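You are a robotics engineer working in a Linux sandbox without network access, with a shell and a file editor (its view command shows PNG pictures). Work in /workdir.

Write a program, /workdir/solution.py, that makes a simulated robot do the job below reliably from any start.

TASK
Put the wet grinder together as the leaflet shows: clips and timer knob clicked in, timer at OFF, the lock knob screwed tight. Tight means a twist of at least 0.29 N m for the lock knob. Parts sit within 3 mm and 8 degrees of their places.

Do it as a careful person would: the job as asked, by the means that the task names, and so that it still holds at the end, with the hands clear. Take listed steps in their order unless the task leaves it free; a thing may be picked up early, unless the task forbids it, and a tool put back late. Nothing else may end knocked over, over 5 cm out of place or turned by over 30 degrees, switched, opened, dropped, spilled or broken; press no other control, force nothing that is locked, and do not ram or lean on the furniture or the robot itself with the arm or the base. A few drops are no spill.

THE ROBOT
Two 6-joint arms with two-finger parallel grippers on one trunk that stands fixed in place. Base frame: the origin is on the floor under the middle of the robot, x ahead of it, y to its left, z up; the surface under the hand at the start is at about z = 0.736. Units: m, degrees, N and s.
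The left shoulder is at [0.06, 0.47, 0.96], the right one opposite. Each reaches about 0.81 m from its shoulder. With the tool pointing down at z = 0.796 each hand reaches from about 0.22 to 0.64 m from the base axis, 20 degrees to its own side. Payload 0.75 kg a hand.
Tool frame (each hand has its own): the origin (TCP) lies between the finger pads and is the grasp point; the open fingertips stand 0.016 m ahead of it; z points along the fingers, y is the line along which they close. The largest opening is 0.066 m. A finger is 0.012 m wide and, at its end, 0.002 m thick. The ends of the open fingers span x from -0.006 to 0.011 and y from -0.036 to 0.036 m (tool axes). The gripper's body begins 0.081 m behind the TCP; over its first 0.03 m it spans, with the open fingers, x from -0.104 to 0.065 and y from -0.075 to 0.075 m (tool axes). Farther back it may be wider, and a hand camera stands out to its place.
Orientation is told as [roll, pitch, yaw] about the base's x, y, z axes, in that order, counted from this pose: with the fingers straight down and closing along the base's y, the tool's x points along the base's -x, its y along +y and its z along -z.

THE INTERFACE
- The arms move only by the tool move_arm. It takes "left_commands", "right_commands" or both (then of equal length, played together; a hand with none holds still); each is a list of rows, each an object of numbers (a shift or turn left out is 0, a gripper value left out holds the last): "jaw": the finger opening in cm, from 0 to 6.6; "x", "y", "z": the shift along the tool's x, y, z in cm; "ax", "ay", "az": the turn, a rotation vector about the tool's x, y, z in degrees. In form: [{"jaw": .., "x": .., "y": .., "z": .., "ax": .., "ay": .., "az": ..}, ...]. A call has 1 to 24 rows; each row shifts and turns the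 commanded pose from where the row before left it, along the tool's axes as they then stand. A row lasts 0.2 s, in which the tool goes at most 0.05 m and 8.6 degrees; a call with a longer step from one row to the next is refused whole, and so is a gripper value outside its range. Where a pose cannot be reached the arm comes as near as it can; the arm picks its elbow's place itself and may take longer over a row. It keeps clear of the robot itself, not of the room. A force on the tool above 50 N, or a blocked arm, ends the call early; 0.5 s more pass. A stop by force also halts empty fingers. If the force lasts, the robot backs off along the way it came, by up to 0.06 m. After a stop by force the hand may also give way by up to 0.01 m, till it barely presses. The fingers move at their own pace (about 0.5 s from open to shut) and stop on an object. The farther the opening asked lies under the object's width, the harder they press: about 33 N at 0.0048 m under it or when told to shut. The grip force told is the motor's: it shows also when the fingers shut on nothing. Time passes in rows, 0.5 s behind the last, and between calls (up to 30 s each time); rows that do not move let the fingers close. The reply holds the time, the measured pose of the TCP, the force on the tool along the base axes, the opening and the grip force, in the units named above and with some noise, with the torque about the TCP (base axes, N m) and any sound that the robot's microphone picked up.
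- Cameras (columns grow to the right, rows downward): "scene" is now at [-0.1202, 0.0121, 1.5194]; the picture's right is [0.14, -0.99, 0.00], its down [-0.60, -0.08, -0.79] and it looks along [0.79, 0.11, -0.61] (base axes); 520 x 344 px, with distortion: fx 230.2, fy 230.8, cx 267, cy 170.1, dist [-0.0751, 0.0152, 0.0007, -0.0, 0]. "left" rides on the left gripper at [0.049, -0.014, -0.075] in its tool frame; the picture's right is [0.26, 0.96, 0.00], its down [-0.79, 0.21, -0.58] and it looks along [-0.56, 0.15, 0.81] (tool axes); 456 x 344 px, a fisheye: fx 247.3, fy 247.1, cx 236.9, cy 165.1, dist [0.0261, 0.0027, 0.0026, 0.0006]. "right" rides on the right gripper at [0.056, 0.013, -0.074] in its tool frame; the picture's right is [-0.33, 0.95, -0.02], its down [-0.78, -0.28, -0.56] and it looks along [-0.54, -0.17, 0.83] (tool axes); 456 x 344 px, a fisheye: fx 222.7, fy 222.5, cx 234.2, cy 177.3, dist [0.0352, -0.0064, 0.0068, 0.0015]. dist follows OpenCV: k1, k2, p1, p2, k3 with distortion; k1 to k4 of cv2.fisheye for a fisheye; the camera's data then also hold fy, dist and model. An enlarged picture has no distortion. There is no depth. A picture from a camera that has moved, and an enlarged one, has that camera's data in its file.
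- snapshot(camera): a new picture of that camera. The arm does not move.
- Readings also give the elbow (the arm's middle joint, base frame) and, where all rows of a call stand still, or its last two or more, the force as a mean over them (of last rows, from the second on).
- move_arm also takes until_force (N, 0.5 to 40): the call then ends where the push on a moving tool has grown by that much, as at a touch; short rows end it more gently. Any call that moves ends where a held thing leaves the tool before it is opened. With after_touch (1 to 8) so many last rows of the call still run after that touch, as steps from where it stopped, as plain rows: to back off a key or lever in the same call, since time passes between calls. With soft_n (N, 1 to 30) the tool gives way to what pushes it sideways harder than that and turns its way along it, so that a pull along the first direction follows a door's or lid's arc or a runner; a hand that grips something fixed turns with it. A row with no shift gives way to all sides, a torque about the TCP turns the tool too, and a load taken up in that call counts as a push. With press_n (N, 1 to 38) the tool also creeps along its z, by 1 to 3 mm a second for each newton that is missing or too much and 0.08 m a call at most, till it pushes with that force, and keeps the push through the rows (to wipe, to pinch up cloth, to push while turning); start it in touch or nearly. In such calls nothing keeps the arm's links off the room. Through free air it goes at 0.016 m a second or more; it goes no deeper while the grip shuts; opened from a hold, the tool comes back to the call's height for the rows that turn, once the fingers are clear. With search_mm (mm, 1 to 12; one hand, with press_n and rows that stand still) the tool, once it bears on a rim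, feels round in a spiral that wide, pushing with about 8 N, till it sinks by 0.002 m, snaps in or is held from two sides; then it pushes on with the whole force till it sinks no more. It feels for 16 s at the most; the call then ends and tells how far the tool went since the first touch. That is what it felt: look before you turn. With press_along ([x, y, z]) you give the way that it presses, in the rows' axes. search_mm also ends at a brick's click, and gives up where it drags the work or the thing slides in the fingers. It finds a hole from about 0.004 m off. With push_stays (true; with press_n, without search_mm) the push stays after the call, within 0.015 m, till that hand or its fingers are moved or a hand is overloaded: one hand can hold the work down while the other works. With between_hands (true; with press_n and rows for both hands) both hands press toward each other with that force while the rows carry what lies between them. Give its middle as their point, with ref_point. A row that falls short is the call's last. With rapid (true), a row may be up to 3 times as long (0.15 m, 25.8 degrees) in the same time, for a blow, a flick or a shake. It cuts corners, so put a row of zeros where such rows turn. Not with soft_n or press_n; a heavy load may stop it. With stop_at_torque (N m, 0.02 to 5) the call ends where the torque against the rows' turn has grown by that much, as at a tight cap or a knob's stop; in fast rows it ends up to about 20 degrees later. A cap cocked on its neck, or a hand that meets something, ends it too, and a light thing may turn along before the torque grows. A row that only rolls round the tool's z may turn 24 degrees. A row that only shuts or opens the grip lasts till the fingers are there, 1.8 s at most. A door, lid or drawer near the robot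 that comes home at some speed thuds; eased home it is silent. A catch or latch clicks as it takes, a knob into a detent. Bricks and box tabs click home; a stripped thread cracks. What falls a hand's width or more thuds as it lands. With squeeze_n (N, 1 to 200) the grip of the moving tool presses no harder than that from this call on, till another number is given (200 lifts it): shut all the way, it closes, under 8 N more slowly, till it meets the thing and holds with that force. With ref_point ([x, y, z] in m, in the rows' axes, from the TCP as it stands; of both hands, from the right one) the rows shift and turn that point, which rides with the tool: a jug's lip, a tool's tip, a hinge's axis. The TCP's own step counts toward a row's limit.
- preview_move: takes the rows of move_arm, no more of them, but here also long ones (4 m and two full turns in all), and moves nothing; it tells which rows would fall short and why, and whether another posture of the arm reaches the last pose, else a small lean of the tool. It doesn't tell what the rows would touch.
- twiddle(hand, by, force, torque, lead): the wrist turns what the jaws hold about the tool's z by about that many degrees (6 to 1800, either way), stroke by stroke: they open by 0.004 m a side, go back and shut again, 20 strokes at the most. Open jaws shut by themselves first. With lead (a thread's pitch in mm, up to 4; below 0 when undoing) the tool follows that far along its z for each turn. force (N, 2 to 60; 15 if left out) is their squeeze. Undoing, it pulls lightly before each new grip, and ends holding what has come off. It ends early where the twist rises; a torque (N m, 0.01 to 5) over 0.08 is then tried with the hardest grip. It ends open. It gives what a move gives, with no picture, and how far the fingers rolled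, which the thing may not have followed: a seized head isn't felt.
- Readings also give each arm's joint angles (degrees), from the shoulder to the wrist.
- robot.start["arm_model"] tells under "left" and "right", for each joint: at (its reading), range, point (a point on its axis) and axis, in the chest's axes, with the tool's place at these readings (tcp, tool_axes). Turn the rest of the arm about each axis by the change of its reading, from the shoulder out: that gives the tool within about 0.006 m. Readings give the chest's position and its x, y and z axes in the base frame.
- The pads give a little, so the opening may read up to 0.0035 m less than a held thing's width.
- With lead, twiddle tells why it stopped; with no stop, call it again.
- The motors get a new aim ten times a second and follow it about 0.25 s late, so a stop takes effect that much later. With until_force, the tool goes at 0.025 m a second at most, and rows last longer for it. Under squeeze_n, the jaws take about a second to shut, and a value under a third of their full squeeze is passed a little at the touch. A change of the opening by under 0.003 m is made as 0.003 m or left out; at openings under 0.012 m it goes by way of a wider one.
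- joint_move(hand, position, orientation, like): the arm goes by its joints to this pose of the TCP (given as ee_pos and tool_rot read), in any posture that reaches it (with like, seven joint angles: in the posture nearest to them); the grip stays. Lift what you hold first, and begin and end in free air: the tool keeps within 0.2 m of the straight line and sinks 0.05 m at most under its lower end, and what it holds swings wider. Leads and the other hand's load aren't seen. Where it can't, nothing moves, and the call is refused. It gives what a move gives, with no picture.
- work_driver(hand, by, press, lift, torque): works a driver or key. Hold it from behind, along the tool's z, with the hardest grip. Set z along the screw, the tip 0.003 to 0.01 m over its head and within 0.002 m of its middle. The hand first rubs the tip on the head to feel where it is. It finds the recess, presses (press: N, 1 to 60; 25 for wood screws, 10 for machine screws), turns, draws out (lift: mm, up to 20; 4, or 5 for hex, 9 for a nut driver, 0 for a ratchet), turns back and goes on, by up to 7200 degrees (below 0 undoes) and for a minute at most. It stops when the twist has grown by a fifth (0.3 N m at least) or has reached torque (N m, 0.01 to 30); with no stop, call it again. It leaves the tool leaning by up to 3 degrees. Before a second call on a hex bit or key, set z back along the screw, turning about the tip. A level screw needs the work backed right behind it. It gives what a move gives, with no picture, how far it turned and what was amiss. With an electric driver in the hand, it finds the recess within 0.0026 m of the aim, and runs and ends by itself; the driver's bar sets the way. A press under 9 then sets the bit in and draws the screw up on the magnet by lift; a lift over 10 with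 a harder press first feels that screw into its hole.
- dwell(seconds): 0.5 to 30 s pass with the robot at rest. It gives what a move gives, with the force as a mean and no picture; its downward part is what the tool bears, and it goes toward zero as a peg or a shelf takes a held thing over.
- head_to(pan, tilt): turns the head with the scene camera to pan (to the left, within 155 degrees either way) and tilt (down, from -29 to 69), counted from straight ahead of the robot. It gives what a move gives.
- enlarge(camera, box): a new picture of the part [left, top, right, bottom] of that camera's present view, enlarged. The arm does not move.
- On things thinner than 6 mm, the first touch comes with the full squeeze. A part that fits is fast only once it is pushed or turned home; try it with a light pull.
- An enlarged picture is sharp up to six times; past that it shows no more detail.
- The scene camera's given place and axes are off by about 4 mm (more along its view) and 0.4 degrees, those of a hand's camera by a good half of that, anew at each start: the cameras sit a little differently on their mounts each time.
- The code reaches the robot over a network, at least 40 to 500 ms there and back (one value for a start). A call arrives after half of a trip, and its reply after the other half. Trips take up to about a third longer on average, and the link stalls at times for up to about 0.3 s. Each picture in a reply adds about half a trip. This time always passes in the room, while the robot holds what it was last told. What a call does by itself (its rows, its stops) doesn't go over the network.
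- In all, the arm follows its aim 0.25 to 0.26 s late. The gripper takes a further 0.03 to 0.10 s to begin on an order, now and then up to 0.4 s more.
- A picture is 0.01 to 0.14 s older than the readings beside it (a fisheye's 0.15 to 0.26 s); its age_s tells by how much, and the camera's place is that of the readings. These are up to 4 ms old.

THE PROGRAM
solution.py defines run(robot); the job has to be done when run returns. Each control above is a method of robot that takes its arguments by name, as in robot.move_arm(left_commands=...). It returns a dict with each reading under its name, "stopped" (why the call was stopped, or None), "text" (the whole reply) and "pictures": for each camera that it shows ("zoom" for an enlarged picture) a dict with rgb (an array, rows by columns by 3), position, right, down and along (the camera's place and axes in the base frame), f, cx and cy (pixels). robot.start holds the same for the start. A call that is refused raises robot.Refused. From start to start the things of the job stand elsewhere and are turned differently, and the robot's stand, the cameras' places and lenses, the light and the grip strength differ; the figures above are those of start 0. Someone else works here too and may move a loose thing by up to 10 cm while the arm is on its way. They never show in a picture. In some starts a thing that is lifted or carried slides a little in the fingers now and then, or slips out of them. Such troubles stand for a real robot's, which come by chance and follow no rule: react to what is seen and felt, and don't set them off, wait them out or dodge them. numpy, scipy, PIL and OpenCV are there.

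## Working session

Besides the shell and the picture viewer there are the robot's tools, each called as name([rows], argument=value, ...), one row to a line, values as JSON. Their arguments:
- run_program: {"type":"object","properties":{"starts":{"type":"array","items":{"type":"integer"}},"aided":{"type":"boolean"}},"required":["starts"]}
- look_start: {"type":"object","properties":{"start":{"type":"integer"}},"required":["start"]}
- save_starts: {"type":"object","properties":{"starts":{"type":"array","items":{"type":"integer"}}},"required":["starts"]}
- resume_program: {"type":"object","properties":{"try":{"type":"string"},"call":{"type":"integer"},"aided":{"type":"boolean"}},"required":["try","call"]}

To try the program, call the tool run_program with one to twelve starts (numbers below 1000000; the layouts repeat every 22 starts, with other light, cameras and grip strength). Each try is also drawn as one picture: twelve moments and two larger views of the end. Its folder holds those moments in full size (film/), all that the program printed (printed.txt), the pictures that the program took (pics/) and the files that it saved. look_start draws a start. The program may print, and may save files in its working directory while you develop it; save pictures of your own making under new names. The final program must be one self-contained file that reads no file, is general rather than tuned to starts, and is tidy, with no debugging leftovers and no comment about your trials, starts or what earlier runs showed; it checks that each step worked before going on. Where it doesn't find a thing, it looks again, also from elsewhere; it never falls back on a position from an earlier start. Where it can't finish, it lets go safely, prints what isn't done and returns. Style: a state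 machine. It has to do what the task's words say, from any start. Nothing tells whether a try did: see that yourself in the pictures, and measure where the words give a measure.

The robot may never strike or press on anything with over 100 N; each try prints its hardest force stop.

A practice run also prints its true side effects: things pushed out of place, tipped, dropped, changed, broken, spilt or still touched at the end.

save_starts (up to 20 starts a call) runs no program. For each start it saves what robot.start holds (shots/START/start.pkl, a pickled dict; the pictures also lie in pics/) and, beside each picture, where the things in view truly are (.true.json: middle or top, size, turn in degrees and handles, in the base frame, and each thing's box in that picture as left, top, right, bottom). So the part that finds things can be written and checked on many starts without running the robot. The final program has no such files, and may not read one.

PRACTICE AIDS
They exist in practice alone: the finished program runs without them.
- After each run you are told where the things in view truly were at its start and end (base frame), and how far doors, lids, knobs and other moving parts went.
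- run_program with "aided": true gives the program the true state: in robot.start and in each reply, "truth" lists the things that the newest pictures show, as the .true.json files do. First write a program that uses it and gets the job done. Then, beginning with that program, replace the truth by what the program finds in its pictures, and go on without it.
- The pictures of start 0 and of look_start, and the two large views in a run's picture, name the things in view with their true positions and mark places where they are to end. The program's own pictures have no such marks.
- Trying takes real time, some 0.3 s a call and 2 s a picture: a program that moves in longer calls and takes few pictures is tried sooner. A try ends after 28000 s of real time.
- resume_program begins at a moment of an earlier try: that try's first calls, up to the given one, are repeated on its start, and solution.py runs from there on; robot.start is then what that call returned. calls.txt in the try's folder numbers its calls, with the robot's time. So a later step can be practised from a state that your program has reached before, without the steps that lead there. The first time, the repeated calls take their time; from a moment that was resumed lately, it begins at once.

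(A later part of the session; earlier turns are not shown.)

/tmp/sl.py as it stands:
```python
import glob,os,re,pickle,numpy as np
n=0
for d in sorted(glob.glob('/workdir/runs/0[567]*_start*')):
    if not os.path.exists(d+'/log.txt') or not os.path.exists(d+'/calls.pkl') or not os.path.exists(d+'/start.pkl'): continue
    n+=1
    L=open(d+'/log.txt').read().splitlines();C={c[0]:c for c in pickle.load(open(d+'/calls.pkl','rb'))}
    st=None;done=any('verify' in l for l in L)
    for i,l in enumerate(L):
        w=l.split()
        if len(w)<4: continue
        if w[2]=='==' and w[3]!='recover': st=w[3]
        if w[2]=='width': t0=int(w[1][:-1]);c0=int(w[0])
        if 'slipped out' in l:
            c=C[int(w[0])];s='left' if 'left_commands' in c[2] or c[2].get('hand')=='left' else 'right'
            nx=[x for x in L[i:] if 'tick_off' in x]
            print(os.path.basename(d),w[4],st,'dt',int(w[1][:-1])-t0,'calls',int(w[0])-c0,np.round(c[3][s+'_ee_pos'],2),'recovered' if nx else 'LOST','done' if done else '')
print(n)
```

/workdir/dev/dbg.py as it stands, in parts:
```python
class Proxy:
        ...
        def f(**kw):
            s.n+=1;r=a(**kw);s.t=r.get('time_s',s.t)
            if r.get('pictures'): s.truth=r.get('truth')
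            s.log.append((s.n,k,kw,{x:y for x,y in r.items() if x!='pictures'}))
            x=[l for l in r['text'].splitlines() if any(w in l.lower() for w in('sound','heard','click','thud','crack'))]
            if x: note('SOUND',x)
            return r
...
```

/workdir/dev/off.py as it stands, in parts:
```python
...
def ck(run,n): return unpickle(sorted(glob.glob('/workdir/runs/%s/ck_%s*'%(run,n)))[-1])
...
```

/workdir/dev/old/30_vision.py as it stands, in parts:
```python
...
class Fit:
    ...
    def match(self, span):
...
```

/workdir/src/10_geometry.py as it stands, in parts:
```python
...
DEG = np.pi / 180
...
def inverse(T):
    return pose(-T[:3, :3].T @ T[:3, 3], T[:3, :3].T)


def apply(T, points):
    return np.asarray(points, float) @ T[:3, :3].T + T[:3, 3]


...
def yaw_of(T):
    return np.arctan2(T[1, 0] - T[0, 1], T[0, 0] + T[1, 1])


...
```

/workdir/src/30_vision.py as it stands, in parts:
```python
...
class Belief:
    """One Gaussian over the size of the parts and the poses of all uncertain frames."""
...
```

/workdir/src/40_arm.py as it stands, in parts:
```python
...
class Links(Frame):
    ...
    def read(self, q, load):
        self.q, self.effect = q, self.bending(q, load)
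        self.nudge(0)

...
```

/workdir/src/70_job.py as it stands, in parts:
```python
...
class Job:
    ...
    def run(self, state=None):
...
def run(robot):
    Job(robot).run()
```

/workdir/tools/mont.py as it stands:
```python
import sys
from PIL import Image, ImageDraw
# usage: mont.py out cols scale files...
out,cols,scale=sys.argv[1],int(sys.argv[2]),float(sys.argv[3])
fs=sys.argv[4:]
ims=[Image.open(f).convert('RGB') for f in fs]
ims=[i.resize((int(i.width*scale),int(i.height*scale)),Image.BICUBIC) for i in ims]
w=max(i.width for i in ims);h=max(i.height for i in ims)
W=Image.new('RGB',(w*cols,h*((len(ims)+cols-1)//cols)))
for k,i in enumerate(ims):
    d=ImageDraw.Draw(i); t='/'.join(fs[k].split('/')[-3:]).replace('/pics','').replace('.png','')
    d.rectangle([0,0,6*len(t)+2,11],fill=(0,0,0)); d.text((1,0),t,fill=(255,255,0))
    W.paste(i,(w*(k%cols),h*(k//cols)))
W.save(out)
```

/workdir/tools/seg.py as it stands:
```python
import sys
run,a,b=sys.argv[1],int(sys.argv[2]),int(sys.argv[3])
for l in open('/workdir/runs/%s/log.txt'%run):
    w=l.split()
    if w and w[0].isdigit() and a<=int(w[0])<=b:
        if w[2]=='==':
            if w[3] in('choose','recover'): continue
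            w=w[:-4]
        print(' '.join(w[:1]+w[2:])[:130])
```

```bash
cd /workdir && grep -n "TROUBLE\|found\|plan " runs/082_start167/log.txt | tail -42 | cut -c1-150; ls runs/082_start167/ck_* | tail -40 | xargs -n1 basename | tr '\n' ' '
```

```text
10:12 5s found wiper 0.766 0.0 [0.524, -0.376, 0.751]
11:12 5s found lock knob 0.716 0.0 [0.294, -0.367, 0.741]
12:12 5s found timer knob 0.763 0.0 [0.428, -0.346, 0.751]
13:12 5s found washer 0.837 0.0 [0.376, -0.304, 0.751]
14:12 5s found sleeve 0.644 0.0 [0.557, 0.357, 0.751]
15:12 5s found clip 0.601 0.0 [0.449, -0.267, 0.756]
16:12 5s found clip 0.668 0.0 [0.445, -0.233, 0.756]
17:12 5s found collar 0.859 0.0 [0.474, -0.397, 0.751]
44:49 86s plan coupling right 1.3 35.0 False 0.0
64:63 112s plan drum left 2.4 32.3 False 0.0
89:96 187s found sleeve 0.647 0.0 [0.563, 0.352, 0.754]
91:96 187s plan collar right 0.158 10.2 False 0.0
110:110 213s plan cradle right 0.251 20.3 False 0.0
132:124 244s plan stone right 1.9 16.2 False 0.0
160:143 296s plan stone right 3.4 16.3 False 90.0
169:152 318s plan stone right 1.6 16.3 False 0.0
174:159 339s TROUBLE the right arm was stopped: stopped in row 4 (right hand): the held thing left the tool; the commanded pose is now the measured on
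176:159 339s TROUBLE the stone has slipped out of the fingers
182:167 346s found stone 0.607 0.0 [0.513, -0.325, 0.782]
184:167 346s plan stone right 1.4 16.3 False 0.0
212:186 396s plan clip right 8.0 0.118 True 0.0
224:200 431s plan clip right 2.3 62.0 False 0.0
266:239 496s plan clip right 7.3 0.058 True 0.0
278:253 522s plan clip right 2.3 66.0 False 0.0
285:262 548s TROUBLE the right arm was stopped: stopped in row 13 (right hand): the held thing left the tool; the commanded pose is now the measured o
287:262 548s TROUBLE the clip has slipped out of the fingers
293:271 556s found clip 0.58 0.084 [0.408, 0.057, 0.855]
298:273 576s TROUBLE no good hold brings the clip to its place
305:279 597s TROUBLE no good hold brings the clip to its place
311:287 604s found clip 0.457 0.032 [0.413, 0.061, 0.854]
316:289 619s TROUBLE no good hold brings the clip to its place
323:295 637s TROUBLE no good hold brings the clip to its place
331:309 663s found clip 0.486 0.0 [0.412, 0.054, 0.854]
336:312 682s TROUBLE no good hold brings the clip to its place
340:316 688s plan clip left 283.3 88.1 True 0.0
342:317 700s TROUBLE the left hand has not got to its goal
346:322 708s plan clip left 266.7 88.1 True 0.0
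348:323 719s TROUBLE the left hand has not got to its goal
352:328 726s plan clip left 255.7 88.1 True 0.0
354:329 737s TROUBLE the left hand has not got to its goal
358:334 745s plan clip left 257.1 88.2 True 0.0
360:335 756s TROUBLE the left hand has not got to its goal
ck_253_choose_clip.pkl ck_253_pick_clip.pkl ck_260_carry_clip.pkl ck_262_recover_clip.pkl ck_267_choose_clip.pkl ck_267_find_clip.pkl ck_271_choose_clip.pkl ck_271_examine_clip.pkl ck_273_recover_clip.pkl ck_277_choose_clip.pkl ck_277_examine_clip.pkl ck_279_recover_clip.pkl ck_283_choose_clip.pkl ck_283_find_clip.pkl ck_287_choose_clip.pkl ck_287_examine_clip.pkl ck_289_recover_clip.pkl ck_293_choose_clip.pkl ck_293_examine_clip.pkl ck_295_recover_clip.pkl ck_299_choose_clip.pkl ck_299_find_clip.pkl ck_309_choose_clip.pkl ck_309_examine_clip.pkl ck_312_recover_clip.pkl ck_316_choose_clip.pkl ck_316_pick_clip.pkl ck_317_recover_clip.pkl ck_322_choose_clip.pkl ck_322_pick_clip.pkl ck_323_recover_clip.pkl ck_328_choose_clip.pkl ck_328_pick_clip.pkl ck_329_recover_clip.pkl ck_334_choose_clip.pkl ck_334_pick_clip.pkl ck_335_recover_clip.pkl ck_340_choose_clip.pkl ck_340_finish_END.pkl ck_340_finish_clip.pkl 
```

```bash
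cd /workdir && cat dev/dbg.py; cat dev/hook.py; cat dev/off.py; sed -n '/^class Part/,/^class [A-OQ-Z]/p' src/10_geometry.py src/20_models.py src/30_vision.py | head -80
```

```text
class Proxy:
    def __init__(s,robot): s.r=robot;s.n=0;s.t=0;s.truth=None;s.log=[]
    def __getstate__(s): return dict(n=s.n,t=s.t,truth=None,log=[])
    def __setstate__(s,d): s.__dict__.update(d)
    def __getattr__(s,k):
        a=getattr(s.__dict__['r'],k)
        if k in('start','Refused'): return a
        def f(**kw):
            s.n+=1;r=a(**kw);s.t=r.get('time_s',s.t)
            if r.get('pictures'): s.truth=r.get('truth')
            s.log.append((s.n,k,kw,{x:y for x,y in r.items() if x!='pictures'}))
            x=[l for l in r['text'].splitlines() if any(w in l.lower() for w in('sound','heard','click','thud','crack'))]
            if x: note('SOUND',x)
            return r
        return f
PX=None;LOGF=None;NP=[0];JOB=None
def note(*w):
    print('%d %.0fs'%(PX.n,PX.t),*[np.round(x,1 if np.abs(x).max()>.9 else 3).tolist() if isinstance(x,(np.ndarray,float)) else x for x in w],file=LOGF,flush=True)
_ob=Belief.observe
def _observe(self,view,bodies,others,*a,**k):
    m=_ob(self,view,bodies,others,*a,**k);p=JOB.todo[0] if JOB.todo else None
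    cv2.imwrite('v%03d.jpg'%PX.n,overlay(view,list(m)+(JOB.arm.fingers if JOB.arm else []),others,label=' '*22+'%s %s'%(JOB.now,p and p.name)))
    if JOB.arm and JOB.arm.held: cv2.imwrite('r%03d.png'%PX.n,view.raw[...,::-1])
    pickle.dump(dict(lens={k:v for k,v in vars(view).items() if k in('focus','centre','lens','dist')},cam=view.camera.world,scale=self.scale,truth=PX.truth,state=JOB.now,side=JOB.arm and JOB.arm.side,hand=JOB.arm and JOB.arm.hand.world,width=JOB.arm and JOB.arm.width,
        bodies=[(JOB.scene.parts.index(b),b.name,b.world,getattr(b.parent,'name','grip'),m[b].score if b in m else None) for b in bodies]),open('w%03d.pkl'%PX.n,'wb'))
    s=' '.join('%s:%.2f/%d'%(b.name[:4],x.score,x.count) for b,x in m.items() if b in(p,JOB.scene.base,JOB.scene.cradle) or x.score<.4)
    e=''
    for b in m:
        T=[b.middle-t['centre'] for t in PX.truth or [] if TRUE.get(t['name'])==b.name]
        if T and b in(p,JOB.scene.base): e+=' %s%s'%(b.name[:4],(min(T,key=np.linalg.norm)*1000).round(1).tolist())
    note('  look',len(m),s,e);return m
Belief.observe=_observe
class Done(Exception): pass
def tr(name,near):
    return min([t for t in PX.truth if TRUE.get(t['name'])==name],key=lambda t:np.linalg.norm(near-t['centre']))
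def save(self,name):
    class Pk(pickle.Pickler):
        def persistent_id(s,o):
            if isinstance(o,type) and globals().get(o.__name__) is o and o.__module__==Job.__module__: return o.__name__
            return SHAPES.get(id(o))
    with open('ck_%03d_%s_%s.pkl'%(PX.n,self.now,name.split()[0]),'wb') as f: Pk(f).dump(self)
def _step(self,state):
    self.now=state.__name__;name=self.todo[0].name if self.todo else '-'
    note('==',self.now,name,'cpu %.0f mem %d'%(time.process_time(),__import__('resource').getrusage(0).ru_maxrss>>10))
    save(self,name)
    if STOP(self.now,name): raise Done
    try: return state()
    except Trouble as t: note('TROUBLE',t);raise
Job.step=_step
View.__getstate__=lambda s:{k:v for k,v in vars(s).items() if k not in('rgb','tone','fields','raw')}
KINDS=catalogue();catalogue=lambda:KINDS
SHAPES={**{id(k):('kind',i) for i,k in enumerate(KINDS)},**{id(k.shape):('shape',i) for i,k in enumerate(KINDS)},**{id(v):('finger',i) for i,v in FINGERS.items()}}
STOP=lambda state,part:False
RESUME=None;AFTER=None
def unpickle(path):
    class Up(pickle.Unpickler):
        def persistent_load(s,i): return globals()[i] if isinstance(i,str) else FINGERS[i[1]] if i[0]=='finger' else KINDS[i[1]] if i[0]=='kind' else KINDS[i[1]].shape
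    J=Up(open(path,'rb')).load();J.planner.fouling={}
    if hasattr(J,'upright') and not hasattr(J,'drag'):
        J.stage=J.choose;J.drag=12.;J.rounds=J.presses=0;J.bearing=J.upright;J.scene.sides={a:J.scene.table.at+(.57,a.sign*.29,0) for a in J.arms}
        for p in J.scene.parts: p.done=p not in J.todo;p.fast=False
        for a in J.arms: a.snapped=False;J.scene.eyes[a].palette=Palette()
    if not hasattr(J,'ear'):
        J.ear=Ear()
        for a in J.arms: a.ear=J.ear
    return J
def run(robot):
    global PX,LOGF,JOB
    LOGF=open('log.txt','w')
    try:
        if RESUME and robot.start.get('time_s',1)>0:
            JOB=unpickle(RESUME);PX=JOB.robot;PX.r=robot
            AFTER(JOB) if AFTER else JOB.run(getattr(JOB,JOB.now))
        else:
            pickle.dump(robot.start,open('start.pkl','wb'));PX=Proxy(robot);JOB=Job(PX);JOB.run()
    except Done: pass
    except Exception: print(traceback.format_exc()[-900:])
    save(JOB,'END');pickle.dump(PX.log,open('calls.pkl','wb'));print('left:',[p.name for p in JOB.todo][:1])
Arm.spent=False;Part.handled=False;Planner.failed=[]
Part.lost_at_seat=False;Job.retries=0
Scene.helper=None
Job.catches=0
import pickle,time,os,sys,traceback
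np.set_printoptions(suppress=True,linewidth=200,precision=3)
def overlay(view,bodies,others,k=1.5,label=''):
    im=cv2.resize(cv2.cvtColor(view.raw,cv2.COLOR_RGB2BGR),None,fx=k,fy=k,interpolation=cv2.INTER_CUBIC)
    for b in bodies:
        _,uv,n=view.outline(b,others,gap=2.5)
        if len(uv):
            for p,s in zip((uv+.5)*k-.5,view.agreement(uv,n)): cv2.circle(im,(int(p[0]*8),int(p[1]*8)),6,(0,255,0) if s>.3 else (255,0,255),-1,cv2.LINE_AA,3)
    cv2.putText(im,label,(2,14),0,.5,(0,0,0),3);cv2.putText(im,label,(2,14),0,.5,(0,255,255))
    return im
_vi=View.__init__
def _vinit(self,picture,camera): _vi(self,picture,camera);self.raw=np.asarray(picture['rgb'],np.uint8)
View.__init__=_vinit
TRUE={'grinder motor base':'base','drive coupling':'coupling','grinder drum':'drum','seal collar':'collar','roller cradle':'cradle','roller stone':'stone','batter wiper':'wiper','thrust washer':'washer','drum cover':'cover','axle clip':'clip','lock knob':'lock knob','timer knob':'timer knob','pressure sleeve':'sleeve'}
import glob
for f in sorted(glob.glob('/workdir/src/*.py'))+['/workdir/dev/hook.py','/workdir/dev/dbg.py']: exec(compile(open(f).read(),f,'exec'))
def note(*w): print(*w)
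def ck(run,n): return unpickle(sorted(glob.glob('/workdir/runs/%s/ck_%s*'%(run,n)))[-1])
import json
from PIL import Image
def fview(f,camera):
    d=json.load(open(f[:-3]+'json'));d['rgb']=np.array(Image.open(f).convert('RGB'));return View(d,camera)
def jview(d,n,camera):
    w=pickle.load(open(d+'/w%03d.pkl'%n,'rb'));L=w['lens']
    im=cv2.resize(cv2.imread(d+'/v%03d.jpg'%n)[...,::-1],None,fx=1/1.5,fy=1/1.5,interpolation=cv2.INTER_AREA)
    return View(dict(rgb=im,f=L['focus'][0],fy=L['focus'][1],cx=L['centre'][0]+.5,cy=L['centre'][1]+.5,model=L['lens'],dist=L['dist']),camera)
_thumbs={}
def raw_of(d,n,side):
    small=lambda f:cv2.resize(cv2.imread(f),(57,43),interpolation=cv2.INTER_AREA).astype(float)
    if (d,side) not in _thumbs: _thumbs[d,side]={f:small(f) for f in glob.glob(d+'/pics/*_%s.png'%side)}
    if not os.path.exists(d+'/v%03d.jpg'%n) or not _thumbs[d,side]: return None
    t=small(d+'/v%03d.jpg'%n)
    e,f=min((np.percentile(np.abs(t-x).mean(2),80),f) for f,x in _thumbs[d,side].items())
    return f if e<1.6 else None
class Part(Body):
    def __init__(self, kind):
        super().__init__(kind.shape)
        self.kind, self.name, self.mass = kind, kind.name, kind.mass
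        self.found = self.handled = self.lost_at_seat = False
        self.done = kind.name == "base"
        self.seat = None
        self.last_seen = []

    def lose(self):
        self.found, self.last_seen = self.done, [self.at] + self.last_seen[:3]
        self.lost_at_seat |= bool(self.seat) and np.linalg.norm((self.at - self.seat.at) * FLAT) < 0.03

    def offset(self, place):
        """The twist that takes a place to the part, in the axes of the place's parent."""
        T = self.seen_from(place.parent) @ self.sized(self.kind.alike)
        return difference(T[(T[:, :3, :3] * place.T[:3, :3]).sum((1, 2)).argmax()], place.T)

    def seated(self):
        """Whether it is in its place, though perhaps not yet pressed or screwed home."""
        play = 8 if self.name == "drum" else 3.5
        return bool(self.seat) and (np.abs(self.offset(self.seat)) < spread((play, play, max(play, self.kind.proud + 0.5)), 6)).all()

    def teeters(self):
        """Whether it is a clip that stands so far out in its slot that a press would topple it."""
        return self.name == "clip" and apply(inverse(self.seat.world), self.point(0.02 * UP))[0] > 2 * MM

    @property
    def goal(self):
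        """The pose in which it is best put into its seat."""
        return self.seat.world @ ALLOWANCES.get(self.name, np.eye(4))

    @property
    def entry(self):
        return self.kind.entry * self.scale

    def cloud(self):
        return self.shape.cloud(float(np.clip(self.shape.reach / 14, 2 * MM, 12 * MM))) * self.scale

    def resting(self, spot, R):
        """Its pose when it lies, turned by R, with its middle over a spot of the ground."""
        p = spot - R @ self.shape.middle * self.scale
        p[2] = spot[2] - (self.cloud() @ R[2]).min()
        return pose(p, R)


def camera_pose(picture):
    u, _, vt = np.linalg.svd(np.array([picture["right"], picture["down"], picture["along"]]).T)
    return pose(picture["position"], u @ vt)


def doubled(normals):
    x, y = normals[..., 0], normals[..., 1]
    return np.stack([x * x - y * y, 2 * x * y], -1)


def sample(image, uv):
    flat = np.asarray(uv, np.float32).reshape(-1, 2)
    grid = np.resize(flat, (len(flat) // 512 + 1, 512, 2))
    values = cv2.remap(image, grid, None, cv2.INTER_LINEAR, borderMode=cv2.BORDER_REPLICATE)
    return values.reshape(-1, *image.shape[2:])[:len(flat)].reshape(uv.shape[:-1] + image.shape[2:])


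class View:
```

```bash
cd /workdir && ls runs/082_start167/v2[5-9]* runs/082_start167/v3* | xargs -n1 basename | tr '\n' ' '; python tools/mont.py /tmp/m.png 2 1.0 runs/082_start167/v273.jpg runs/082_start167/v312.jpg; python tools/seg.py 082_start167 253 263 | cut -c1-160; python /tmp/sl.py 2>&1 | tail -40 | cut -c1-170
```

```text
v253.jpg v256.jpg v267.jpg v268.jpg v273.jpg v277.jpg v279.jpg v283.jpg v284.jpg v289.jpg v293.jpg v295.jpg v299.jpg v300.jpg v305.jpg v308.jpg v312.jpg v316.jpg v322.jpg v328.jpg v334.jpg v340.jpg 253 look 7 base:0.94/154 clip:0.73/106
253 plan clip right 2.3 66.0 False 0.0
253 == pick clip
256 look 5 base:0.84/239 clip:0.85/70
258 at grip [0.79, 0.465, 0.504]
259 width 24.1 25.1
260 == carry clip
262 SOUND ['heard: thud']
262 TROUBLE the right arm was stopped: stopped in row 13 (right hand): the held thing left the tool; the commanded pose is now the
262 TROUBLE the clip has slipped out of the fingers
056_start13 drum pick dt 2 calls 1 [0.37 0.33 0.84] recovered done
060_start46 washer pick dt 2 calls 1 [ 0.41 -0.28  0.8 ] recovered done
073_start84 drum carry dt 7 calls 2 [ 0.24 -0.27  0.87] LOST 
073_start84 drum carry dt 6 calls 2 [ 0.25 -0.27  0.87] LOST 
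074_start107 stone carry dt 4 calls 2 [ 0.52 -0.31  0.91] recovered 
076_start108 cradle carry dt 3 calls 2 [ 0.68 -0.28  0.95] recovered done
076_start109 washer carry dt 4 calls 2 [ 0.32 -0.4   0.95] recovered done
076_start110 cover draw_near dt 3 calls 1 [0.77 0.28 0.8 ] recovered done
077_start116 clip set_aside dt 15 calls 5 [ 0.37 -0.03  1.  ] LOST 
079_start130 cradle carry dt 4 calls 2 [ 0.68 -0.28  1.01] recovered done
079_start131 coupling pick dt 2 calls 1 [ 0.31 -0.28  0.8 ] recovered 
079_start139 drum pick dt 3 calls 1 [0.41 0.27 0.85] recovered 
079_start139 timer set_aside dt 116 calls 87 [0.55 0.08 0.88] LOST 
69
```

View /tmp/m.png

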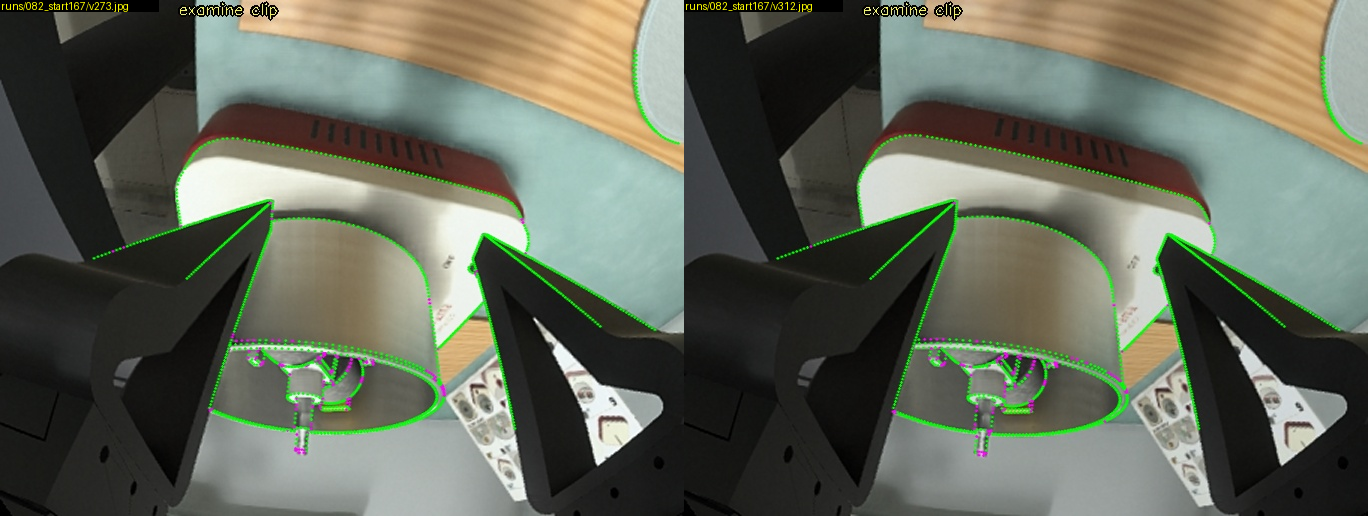

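```bash
cd /workdir && ls runs/082_start167/pics | sed -n '60,110p' | tr '\n' ' '; ls runs/082_start167/*.png | grep -v "/r[0-9]"; cat > /tmp/a.py <<'E'
exec(open('/workdir/dev/off.py').read())
Belief.observe=_ob
for n in ('271_choose','287_choose','309_choose'):
    J=ck('082_start167',n);p=J.part;S=J.scene
    print(n,(inverse(S.cradle.world)@p.world).round(3),apply(inverse(S.cradle.world),p.middle)*1000,S.base.at,yaw_of(S.cradle.world)/DEG,S.cradle.scale)
E
python /tmp/a.py
```

```text
083_left.png 086_left.json 086_left.png 099_zoom.json 099_zoom.png 100_left.json 100_left.png 101_zoom.json 101_zoom.png 112_left.json 112_left.png 117_zoom.json 117_zoom.png 118_zoom.json 118_zoom.png 119_zoom.json 119_zoom.png 121_right.json 121_right.png 127_right.json 127_right.png 135_right.json 135_right.png 138_right.json 138_right.png 143_right.json 143_right.png 151_right.json 151_right.png 155_right.json 155_right.png 164_right.json 164_right.png 166_right.json 166_right.png 173_right.json 173_right.png 176_right.json 176_right.png 183_right.json 183_right.png 187_right.json 187_right.png 197_zoom.json 197_zoom.png 198_zoom.json 198_zoom.png 199_zoom.json 199_zoom.png 200_zoom.json 200_zoom.png runs/082_start167/film.png
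271_choose [[ 0.801  0.587  0.118 -0.068]
 [-0.586  0.809 -0.051  0.045]
 [-0.125 -0.028  0.992 -0.007]
 [ 0.     0.     0.     1.   ]] [-66.198  43.935   3.778] [ 0.396 -0.022  0.745] -65.45365101129582 1.0073118870078634
287_choose [[ 0.659  0.713  0.242 -0.07 ]
 [-0.682  0.701 -0.21   0.05 ]
 [-0.319 -0.027  0.947 -0.007]
 [ 0.     0.     0.     1.   ]] [-67.589  47.523   3.319] [ 0.396 -0.023  0.746] -65.78151483642307 1.0075709013496499
309_choose [[ 0.847  0.495  0.191 -0.065]
 [-0.53   0.81   0.251  0.046]
 [-0.031 -0.314  0.949 -0.007]
 [ 0.     0.     0.     1.   ]] [-63.108  48.876   3.977] [ 0.396 -0.023  0.746] -65.85043854435787 1.008171955777443
```

```bash
cd /workdir && ls runs/082_start167/pics | grep png | sed -n '55,110p' | tr '\n' ' '; python - <<'E'
import glob,cv2,numpy as np
fs=sorted(glob.glob('/workdir/runs/082_start167/pics/*_zoom.png'))
fs=[f for f in fs if int(f.split('/')[-1][:3]) in (199,200)]+sorted(glob.glob('/workdir/runs/082_start167/v30[58].jpg'))
import subprocess;subprocess.run(['python','tools/mont.py','/tmp/m.png','2','1.0']+fs)
E
```

```text
200_zoom.png 202_right.png 210_right.png 212_right.png 221_right.png 225_right.png 230_right.png 231_zoom.png 236_right.png 239_right.png 246_right.png 247_zoom.png 249_right.png 250_zoom.png 256_right.png 257_zoom.png 260_right.png 262_right.png 269_right.png 278_right.png 280_right.png 287_right.png 288_zoom.png 293_right.png 296_right.png 308_zoom.png 309_zoom.png 310_zoom.png 311_zoom.png 312_zoom.png 315_left.png 319_zoom.png 321_left.png 325_zoom.png 326_zoom.png 327_zoom.png 329_zoom.png 330_zoom.png 332_left.png 336_zoom.png 338_left.png 343_zoom.png 344_zoom.png 345_zoom.png 346_zoom.png 347_zoom.png 349_left.png 352_left.png 353_zoom.png 357_left.png 361_zoom.png 367_zoom.png 374_zoom.png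 380_zoom.png 387_zoom.png 
```

View /tmp/m.png

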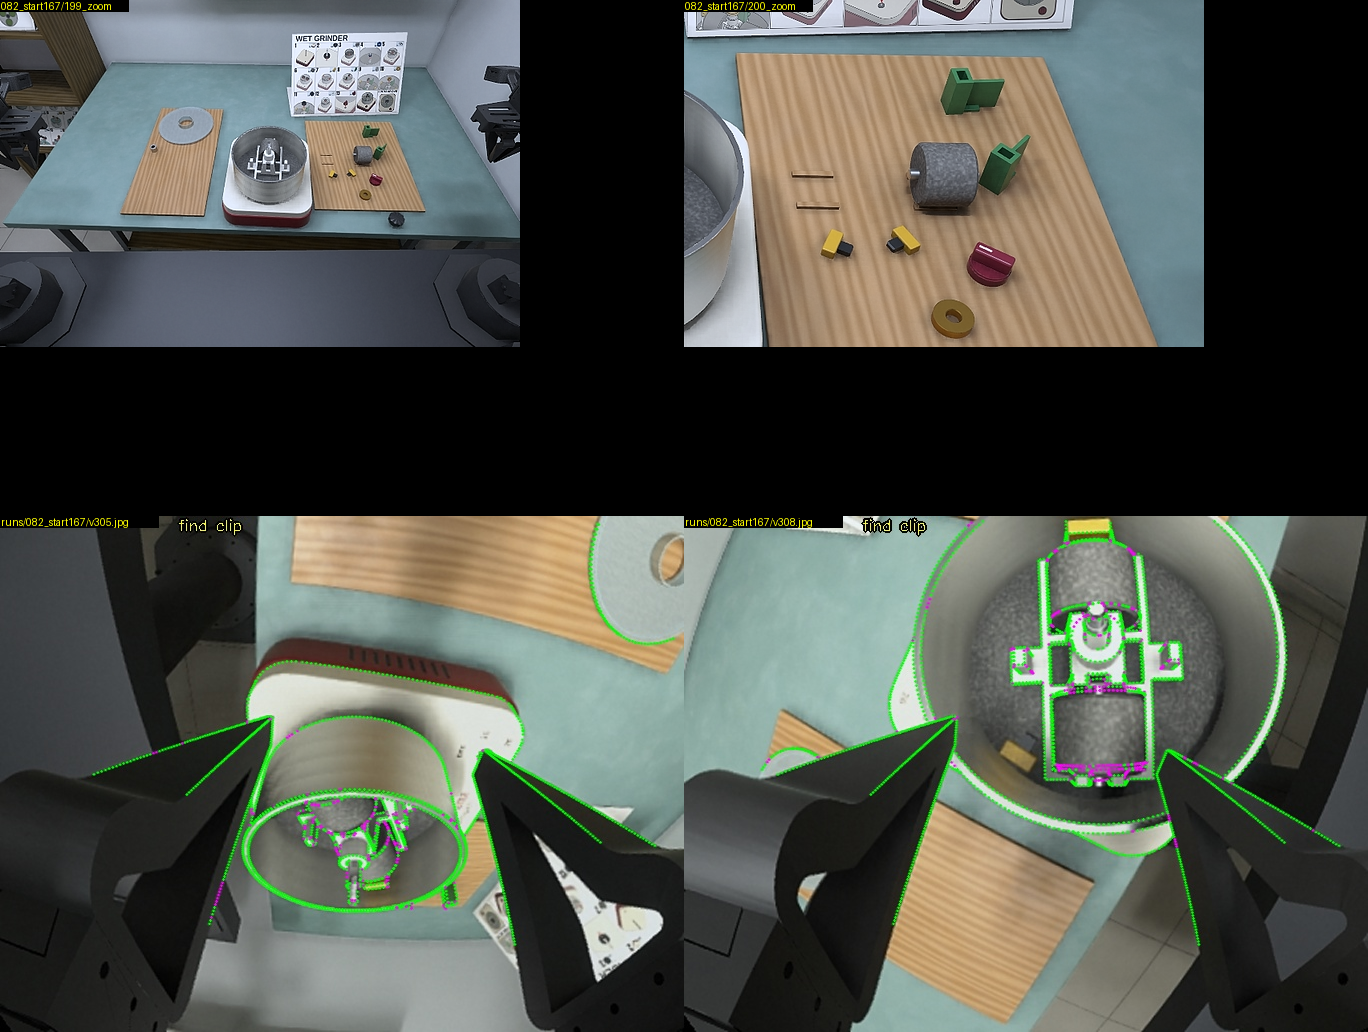

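```bash
cd /workdir/runs/082_start167/pics && python ../../../tools/mont.py /tmp/m.png 2 1.2 311_zoom.png 353_zoom.png; sed -n '/^class Solid/,$p' ../../../src/10_geometry.py | head -5; sed -n '/^class Shape/,$p' ../../../src/10_geometry.py; sed -n '1,/^class Part/p' ../../../src/30_vision.py
```

```text
class Shape:
    """A union of solids with the edges that a camera can see on it."""
    SPACING = 0.8 * MM

    def __init__(self, *solids):
        self.solids = solids
        corners = np.vstack([s.corners for s in solids])
        self.middle = (corners.min(0) + corners.max(0)) / 2
        self.half = corners.max(0) - self.middle
        self.reach = np.linalg.norm(corners - self.middle, axis=1).max()
        self.top = corners[:, 2].max()
        self.lines = self.outer_edges()
        self.clouds = {}

    def outer_edges(self):
        rows = np.vstack([np.zeros((0, 12))] + [s.edges() for s in self.solids if s.drawn])
        a = (np.arange(24) + 0.5) * np.pi / 12
        u, v = rows[:, None, 6:9], np.cross(rows[:, 3:6], rows[:, 6:9])[:, None]
        around = rows[:, None, :3] + 0.1 * MM * (u * np.cos(a)[:, None] + v * np.sin(a)[:, None])
        inside = np.stack([s.distance(around) < 0 for s in self.solids])
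        alone = inside.any(2).sum(0) <= 1
        return rows[alone | (inside.any(0).mean(1) < 0.45)]

    def distance(self, points):
        return np.min([s.distance(points) for s in self.solids], axis=0)

    def hides(self, points, eye):
        hidden = np.zeros(len(points), bool)
        near = np.linalg.norm(np.cross(unit(points - eye), self.middle - eye), axis=1) < self.reach
        if near.any():
            hidden[near] = np.any([s.hides(points[near], eye) for s in self.solids], axis=0)
        return hidden

    def outline(self, eye, every):
        """Points, directions and slightly lifted points of the edges that face the eye."""
        p, n1, n2 = self.lines[:, :3], self.lines[:, 6:9], self.lines[:, 9:]
        f1, f2 = ((eye - p) * n1).sum(1) > 0, ((eye - p) * n2).sum(1) > 0
        shown = (f1 != f2) | (f1 & ((n1 * n2).sum(1) < 0.6))
        rows = np.vstack([np.c_[self.lines[shown, :6], unit(n1 + n2)[shown]]]
                         + [s.limbs(eye) for s in self.solids if s.drawn])[::every]
        lifted = rows[:, :3] + 0.1 * MM * rows[:, 6:]
        free = ~self.hides(lifted, eye)
        return rows[free, :3], rows[free, 3:6], lifted[free]

    def cloud(self, step):
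        if step not in self.clouds:
            points = np.vstack([s.surface(step) for s in self.solids])
            points = points[self.distance(points) > -0.2 * MM]
            self.clouds[step] = points[np.unique((points / step).round(), axis=0, return_index=True)[1]]
        return self.clouds[step]


def box(x0, x1, y0, y1, z0, z1, **how):
    return Block([(x, y, z) for x in (x0, x1) for y in (y0, y1) for z in (z0, z1)], **how)


def loft(*levels, **how):
    """The hull of level rectangles, each given as z, x0, x1, y0, y1."""
    return Block([(x, y, z) for z, x0, x1, y0, y1 in levels for x in (x0, x1) for y in (y0, y1)], **how)


def cushion(x0, x1, half_y, radius, levels, **how):
    """A box with round corners; each level is a height and an inset."""
    corners = []
    for z, inset in levels:
        for k, (x, y) in enumerate([(x1 - radius, half_y - radius), (x0 + radius, half_y - radius),
                                    (x0 + radius, radius - half_y), (x1 - radius, radius - half_y)]):
            for a in (k + np.linspace(0, 1, 9)) * np.pi / 2:
                corners.append((x + (radius - inset) * np.cos(a), y + (radius - inset) * np.sin(a), z))
    return Block(corners, **how)


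# ---------------------------------------------------------------- frames, pictures and the belief about them

class Frame:
    """A pose in its parent frame, or in the world if it has none."""
    size = 6

    def __init__(self, T=None, parent=None):
        self.T = np.eye(4) if T is None else T
        self.parent = parent

    @property
    def world(self):
        return self.T if self.parent is None else self.parent.world @ self.T

    @property
    def at(self):
        return self.world[:3, 3]

    def chain(self):
        return [self] + (self.parent.chain() if self.parent else [])

    def seen_from(self, other):
        return inverse(other.world) @ self.world

    def basis(self):
        """The twists that the frame's unknowns give it."""
        return np.eye(6)

    def nudge(self, change):
        self.T = nudged(self.T, change)


class Body(Frame):
    name = ""

    def __init__(self, shape, T=None, parent=None):
        super().__init__(T, parent)
        self.shape, self.scale = shape, 1.0

    def point(self, local):
        return apply(self.world, np.asarray(local) * self.scale)

    def local(self, points):
        return apply(inverse(self.world), points) / self.scale

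    def sized(self, T):
        """Poses from the catalogue, at this body's size."""
        T = np.array(T)
        T[..., :3, 3] *= self.scale
        return T

    @property
    def middle(self):
        return self.point(self.shape.middle)

    def distance(self, points, limit):
        """Signed distances of points from the body, up to a limit."""
        local = self.local(points)
        near = (np.abs(local - self.shape.middle) < self.shape.half + limit).all(-1)
        distance = np.full(near.shape, limit)
        if near.any():
            distance[near] = np.minimum(self.shape.distance(local[near]) * self.scale, limit)
        return distance

    def hides(self, points, eye):
        return self.shape.hides(self.local(points), self.local(eye))


class Part(Body):
```

View /tmp/m.png

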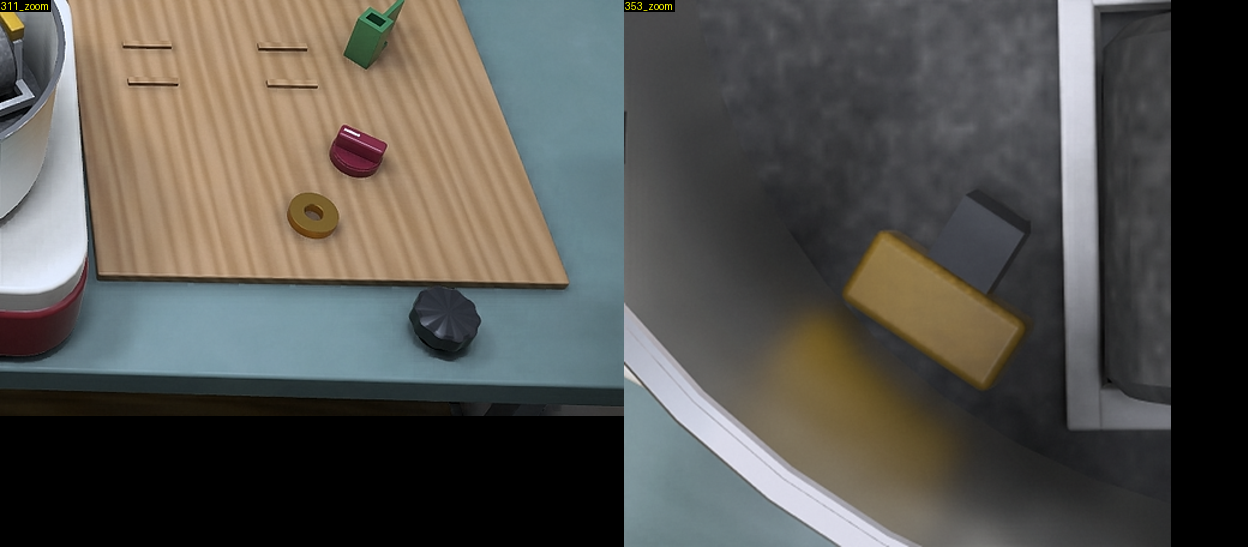

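```bash
cd /workdir && python - <<'E'
import glob,re
for f in sorted(glob.glob('runs/0[5-8]*/log.txt')):
    L=open(f).read().splitlines()
    for i,l in enumerate(L):
        m=re.match(r'(\d+) \d+s plan (.*) (left|right) ([\d.]+) ([\d.]+) (\w+)',l)
        if m and float(m[4])>25:
            nxt=next((x for x in L[i+1:] if 'TROUBLE' in x or 'seated' in x or ' plan ' in x),'')
            print(f.split('/')[1],m[1],m[2],m[4],m[5],m[6],'->',nxt[:80])
E
sed -n '/^class View/,$p' src/30_vision.py
```

```text
056_start15 213 stone 43.4 21.6 False -> 222 466s plan stone right 47.7 21.6 False 0.0
056_start15 222 stone 47.7 21.6 False -> 244 520s seated stone True [2.8, -0.3, -0.1, -0.0, 0.5, 0.1]
056_start15 244 stone 25.8 29.3 False -> 257 554s plan stone left 24.6 29.3 False 0.0
074_start107 220 stone 54.4 34.0 True -> 222 465s TROUBLE the left hand has not got to its goal
074_start107 227 stone 42.3 38.7 False -> 236 495s plan stone left 39.1 38.7 False 0.0
074_start107 236 stone 39.1 38.7 False -> 240 512s TROUBLE the stone is not where it was
077_start114 587 clip 283.5 32.0 False -> 589 1200s TROUBLE the clip is not where it was
078_start125 330 clip 57.8 39.8 True -> 346 737s plan clip left 6.7 30.1 True 0.0
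079_start131 441 clip 153.3 90.0 True -> 444 883s TROUBLE the clip is not where it was
079_start131 619 clip 216.2 8.1 False -> 627 1208s plan clip right 215.1 8.1 False 0.0
079_start131 627 clip 215.1 8.1 False -> 629 1216s TROUBLE the clip is not where it was
082_start151 67 drum 26.2 35.0 False -> 92 165s seated drum True [-1.0, 0.2, -0.0, -0.0, 0.4, -0.1]
082_start167 316 clip 283.3 88.1 True -> 317 700s TROUBLE the left hand has not got to its goal
082_start167 322 clip 266.7 88.1 True -> 323 719s TROUBLE the left hand has not got to its goal
082_start167 328 clip 255.7 88.1 True -> 329 737s TROUBLE the left hand has not got to its goal
082_start167 334 clip 257.1 88.2 True -> 335 756s TROUBLE the left hand has not got to its goal
class View:
    """A picture with its lens and the frame of its camera."""

    def __init__(self, picture, camera):
        self.camera = camera
        self.rgb = cv2.GaussianBlur(np.asarray(picture["rgb"], np.float32), (0, 0), 0.8)
        self.size = np.array(self.rgb.shape[1::-1])
        self.focus = np.array([picture["f"], picture.get("fy", picture["f"])])
        self.centre = np.array([picture["cx"], picture["cy"]]) - 0.5
        self.lens, self.dist = picture.get("model"), picture.get("dist")
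        tone = np.log(self.rgb + 25)
        self.tone = tone + 0.7 * (tone - tone.mean(2, keepdims=True))
        self.fields = {}

    def pixels(self, seen):
        """Picture positions of points that are given in the camera's axes."""
        if self.lens == "fisheye":
            r = np.hypot(seen[..., :1], seen[..., 1:2]) + 1e-12
            a = np.minimum(np.arctan2(r, seen[..., 2:]), 1.5)
            flat = seen[..., :2] * (a / r * np.polyval(np.r_[self.dist[::-1], 1], a * a))
        else:
            flat = seen[..., :2] / np.maximum(seen[..., 2:], 1e-3)
            if self.lens:
                k1, k2, p1, p2, k3 = self.dist
                x, y = flat[..., 0], flat[..., 1]
                rr = x * x + y * y
                gain = 1 + rr * (k1 + rr * (k2 + rr * k3))
                flat = np.stack([x * gain + 2 * p1 * x * y + p2 * (rr + 2 * x * x),
                                 y * gain + 2 * p2 * x * y + p1 * (rr + 2 * y * y)], -1)
        return flat * self.focus + self.centre

    def project(self, points):
        return self.pixels(apply(inverse(self.camera.world), points))

    def shows(self, uv, margin=3):
        inside = ((uv > margin) & (uv < self.size - 1 - margin)).all(-1)
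        if self.lens == "fisheye":
            inside &= (((uv - self.centre) / self.focus) ** 2).sum(-1) < 1.04
        return inside

    def pixel_size(self, point):
        return np.linalg.norm(point - self.camera.at) / self.focus[0]

    def field(self, blur):
        """Edge directions as doubled angles, with a length near 1 on clear edges."""
        if blur not in self.fields:
            gx, gy = (cv2.Scharr(self.tone, -1, *d) / 32 for d in ((1, 0), (0, 1)))
            xx, yy, xy = (gx * gx).sum(2), (gy * gy).sum(2), (gx * gy).sum(2)
            field = np.dstack([xx - yy, 2 * xy]) / (xx + yy + 0.04 ** 2)[..., None]
            self.fields[blur] = cv2.GaussianBlur(field, (0, 0), blur) if blur else field
        return self.fields[blur]

    def unhidden(self, points, bodies):
        keep, eye = self.shows(self.project(points)), self.camera.at
        for body in bodies:
            if keep.any():
                keep[keep] = ~body.hides(points[keep], eye)
        return keep

    def outline(self, body, others=(), gap=3.0):
        """The body's visible edge points (own axes), their picture positions and their normals there."""
        every = max(1, round(gap * self.pixel_size(body.middle) / Shape.SPACING))
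        points, along, lifted = body.shape.outline(body.local(self.camera.at), every)
        keep = self.unhidden(body.point(lifted), [other for other in others if other is not body])
        points, along = points[keep], along[keep]
        uv = self.project(body.point(points))
        run = unit(self.project(body.point(points + 0.1 * MM * along)) - uv)
        return points, uv, run[:, ::-1] * [1, -1]

    def colours(self, part, others):
        """The picture's colours at the points of a part that show."""
        points, eye = part.cloud() / part.scale, part.local(self.camera.at)
        points = part.point(points[~part.shape.hides(points + MM * unit(eye - points), eye)])
        return sample(self.rgb, self.project(points[self.unhidden(points, [other for other in others if other is not part])]))

    def purity(self, part, others):
        """How cleanly a part's silhouette parts the hues within it from those around it."""
        square = np.mgrid[-1.3:1.3:60j, -1.3:1.3:60j, 0:1].reshape(3, -1).T @ self.camera.world[:3, :3].T
        behind = 2 * (part.middle + part.shape.reach * square) - self.camera.at
        behind = behind[self.unhidden(behind, others)]
        inside = part.hides(behind, self.camera.at)
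        cells = np.round(np.log(sample(self.rgb, self.project(behind)) + 5) @ [[5, 0, 0], [-5, -4, 1], [0, 4, 0]]) @ [1, 50, 2500]
        _, cells, counts = np.unique(cells, return_inverse=True, return_counts=True)
        share = (np.bincount(cells, inside) / counts)[cells]
        return share[inside].sum() / (np.maximum(share, inside).sum() + 1)

    def agreement(self, uv, normals, blur=0):
        return (sample(self.field(blur), uv) * doubled(normals)).sum(-1)

    def best_shift(self, uv, normals, span, blur):
        """The shift in pixels at which an outline fits best, and its score there."""
        corner = np.floor(uv.min(0)).astype(int)
        cell = np.round(uv - corner).astype(int)
        w, h = cell.max(0) + 1
        stamp = np.zeros((h, w, 2), np.float32)
        np.add.at(stamp, (cell[:, 1], cell[:, 0]), doubled(normals) / (len(uv) + 10))
        move = np.float32([[1, 0, span - corner[0]], [0, 1, span - corner[1]]])
        area = cv2.warpAffine(self.field(blur), move, (w + 2 * span, h + 2 * span), flags=cv2.INTER_NEAREST)
        _, score, _, spot = cv2.minMaxLoc(cv2.matchTemplate(area, stamp, cv2.TM_CCORR))
        return np.array(spot) - span, score

    def crossings(self, uv, normals, span):
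        """Offsets and weights of the three clearest edges along each normal."""
        steps = np.arange(-span - 1.5, span + 1.6, 0.5)
        line = uv[:, None] + steps[:, None] * normals[:, None]
        side = (normals[:, ::-1] * [1, -1])[:, None]
        tone = sum(sample(self.tone, line + k * side) for k in (-1.3, 0, 1.3)) / 3
        slope = np.linalg.norm(tone[:, 2:] - tone[:, :-2], axis=2)
        a, b, c = slope[:, :-2], slope[:, 1:-1], slope[:, 2:]
        offset = steps[2:-2] + 0.25 * (a - c) / np.minimum(a - 2 * b + c, -1e-9)
        aligned = self.agreement(line[:, 2:-2], normals[:, None])
        weight = np.where((b >= a) & (b > c) & (aligned > 0.1), aligned * b / (b + 0.05), 0)
        best = np.argsort(-weight, axis=1)[:, :3]
        return np.take_along_axis(offset, best, 1), np.take_along_axis(weight, best, 1)


class Match:
    """The edges that a picture shows within a span (pixels) of a body's outline."""

    def __init__(self, view, body, others, span):
        self.view, self.body, self.span = view, body, span
        self.points, self.uv, self.normals = view.outline(body, others)
        self.count = len(self.points)
        self.offsets, self.weights = view.crossings(self.uv, self.normals, np.ceil(span))
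        self.score = view.agreement(self.uv, self.normals).sum() / (self.count + 1)

    def gaps(self):
        """How far each point now lies from its likeliest edge, and the weight of that measurement."""
        moved = self.view.project(self.body.point(self.points)) - self.uv
        gaps = self.offsets - (moved * self.normals).sum(1)[:, None]
        trust = self.weights / (1 + (gaps / (0.6 * self.span)) ** 2) ** 2
        pick = np.arange(self.count), trust.argmax(1)
        noise = np.hypot(0.5, 0.25 * MM / self.view.pixel_size(self.body.middle))
        return gaps[pick], trust[pick] / noise ** 2 / (1 + trust[pick].sum() / 30)

    def evidence(self, flow):
        """What the gaps tell of the body's motion, given that blur and shadows make an outline a little too large or small."""
        gaps, weights = self.gaps()
        stiffness, force = (flow.T * weights) @ flow, (gaps * weights) @ flow
        swelling = stiffness[6] / (stiffness[6, 6] + (self.body.shape.reach / (0.25 * MM)) ** 2)
        return stiffness - np.outer(swelling, stiffness[6]), force - swelling * force[6]


class Belief:
    """One Gaussian over the size of the parts and the poses of all uncertain frames."""

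    def __init__(self):
        self.scale = 1.0
        self.cov = np.array([[0.025 ** 2]])
        self.slots = {}

    def remember(self):
        return self.scale, self.cov.copy(), dict(self.slots), [(f, dict(vars(f))) for f in self.slots]

    def recall(self, memory):
        self.scale, self.cov, self.slots = memory[0], memory[1].copy(), dict(memory[2])
        for frame, values in memory[3]:
            vars(frame).update(values)

    def loosen(self, frame, deviations, keep=1.0):
        """Adds uncertainty to a frame, keeping the given share of what it had."""
        if frame not in self.slots:
            self.slots[frame] = slice(len(self.cov), len(self.cov) + frame.size)
            self.cov = np.pad(self.cov, (0, frame.size))
        slot = self.slots[frame]
        self.cov[slot] *= keep
        self.cov[:, slot] *= keep
        self.cov[slot, slot] += np.diag(deviations ** 2)

    def put(self, frame, parent, T, deviations):
        """Gives a frame a new pose in a parent, unrelated to what was believed of it."""
        frame.parent, frame.T = parent, T
        self.loosen(frame, deviations, keep=0)
        self.nudge(np.zeros(len(self.cov)))

    def nudge(self, change):
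        self.scale *= np.exp(change[0])
        for frame, slot in self.slots.items():
            frame.nudge(change[slot])
            if isinstance(frame, Part):
                frame.scale = self.scale

    def motion(self, frame, other):
        """How the unknowns shift, turn and grow a frame against another, in the world's axes."""
        motion = np.zeros((7, len(self.cov)))
        motion[6, 0] = isinstance(frame, Part)
        for sign, end in ((1, frame), (-1, other)):
            for link in end.chain():
                if link in self.slots:
                    axes = link.parent.world[:3, :3] if link.parent else np.eye(3)
                    shift, turn = axes @ link.basis().reshape(2, 3, -1)
                    shift = shift + np.cross(turn.T, frame.at - link.at).T
                    motion[:6, self.slots[link]] += sign * np.vstack([shift, turn])
        return motion

    @staticmethod
    def flow(view, body, points, normals):
        """How far edge points move along their normals as the body shifts, turns and grows."""
        world = body.point(points)
        uv = view.project(world + 1e-5 * np.eye(4, 3)[:, None])
        pull = ((uv[:3] - uv[3]) * normals).sum(2).T / 1e-5
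        return np.c_[pull, np.cross(world - body.at, pull), (pull * (world - body.at)).sum(1)]

    def sweep(self, view, bodies, others):
        """Tries the three most uncertain ways in which the outlines can move; gives the best change."""
        outlines = [(body, *view.outline(body, others)) for body in bodies]
        flow = np.vstack([self.flow(view, body, p, n) @ self.motion(body, view.camera) for body, p, _, n in outlines])
        if len(flow) < 8:
            return np.zeros(len(self.cov))
        some = slice(None, None, len(flow) // 220 + 1)
        flow = flow[some] / np.sqrt(len(flow[some]))
        variances, modes = np.linalg.eigh(flow @ self.cov @ flow.T)
        sigmas = np.sqrt(np.abs(variances[-3:])) + 1e-6
        ways = self.cov @ flow.T @ modes[:, -3:] / sigmas ** 2
        step = max(1.5, np.prod(5 * sigmas + 2) ** (1 / 3) / 22)
        grid = np.stack(np.meshgrid(*[step * np.arange(-n, n + 1) for n in (2.7 * sigmas / step).round()]), -1).reshape(-1, 3)
        points, drift = [], []
        for body, p, _, _ in outlines:
            twist, arm = (self.motion(body, view.camera) @ ways).T, (body.point(p) - body.at)[:, None]
            points.append(body.point(p))
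            drift.append(twist[:, :3] + np.cross(twist[:, 3:6], arm) + twist[:, 6:] * arm)
        uv = view.project(np.vstack(points)[some] + np.einsum("gk,nkd->gnd", grid, np.vstack(drift)[some]))
        normals = np.vstack([o[3] for o in outlines])[some]
        score = (view.agreement(uv, normals, round(step)) * view.shows(uv)).mean(1)
        return ways @ grid[np.argmax(score * np.exp(-0.015 * ((grid / sigmas) ** 2).sum(1)))]

    def fit(self, pairs, others, spans, start=None):
        """Updates the belief until, for each pair of view and body, the outline lies on the picture's edges."""
        state = np.zeros(len(self.cov)) if start is None else start
        self.nudge(state)
        for span in spans:
            matches = [Match(view, body, others, span) for view, body in pairs]
            used = [(m, self.motion(m.body, m.view.camera), self.flow(m.view, m.body, m.points, m.normals))
                    for m in matches if m.count > 3]
            for _ in range(3):
                information, pull = np.zeros_like(self.cov), np.zeros_like(state)
                for match, motion, flow in used:
                    stiffness, force = match.evidence(flow)
                    information += motion.T @ stiffness @ motion
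                    pull += force @ motion
                damping = np.eye(len(state)) + self.cov @ information
                change = np.linalg.solve(damping, self.cov @ (pull + information @ state)) - state
                self.nudge(change)
                state = state + change
        cov = np.linalg.solve(damping, self.cov)
        self.cov = (cov + cov.T) / 2
        return matches

    def observe(self, view, bodies, others, groups):
        """Fits the bodies that show in a picture, leaving out those that are not where they were believed to be.

        The coarse search goes by the given groups of bodies, which move independently. Gives the matches by body.
        """
        shown = [body for body in bodies if len(view.outline(body, others)[0]) >= 10]
        if not shown:
            return {}
        memory = self.remember()
        groups = [[body for body in group if body in shown] for group in groups]
        start = sum(self.sweep(view, group, others) for group in list(filter(None, groups)) or [shown])
        matches = {m.body: m for m in self.fit([(view, body) for body in shown], others, (6, 4, 2.5, 2), start)}
        sound = [body for body in shown if matches[body].score > SEEN]
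        if len(sound) < len(shown):
            self.recall(memory)
            if sound:
                matches.update({m.body: m for m in self.fit([(view, b) for b in sound], others, (6, 4, 2.5, 2), start)})
        return matches


SEEN = 0.27  # the share of an outline that must lie on edges
```

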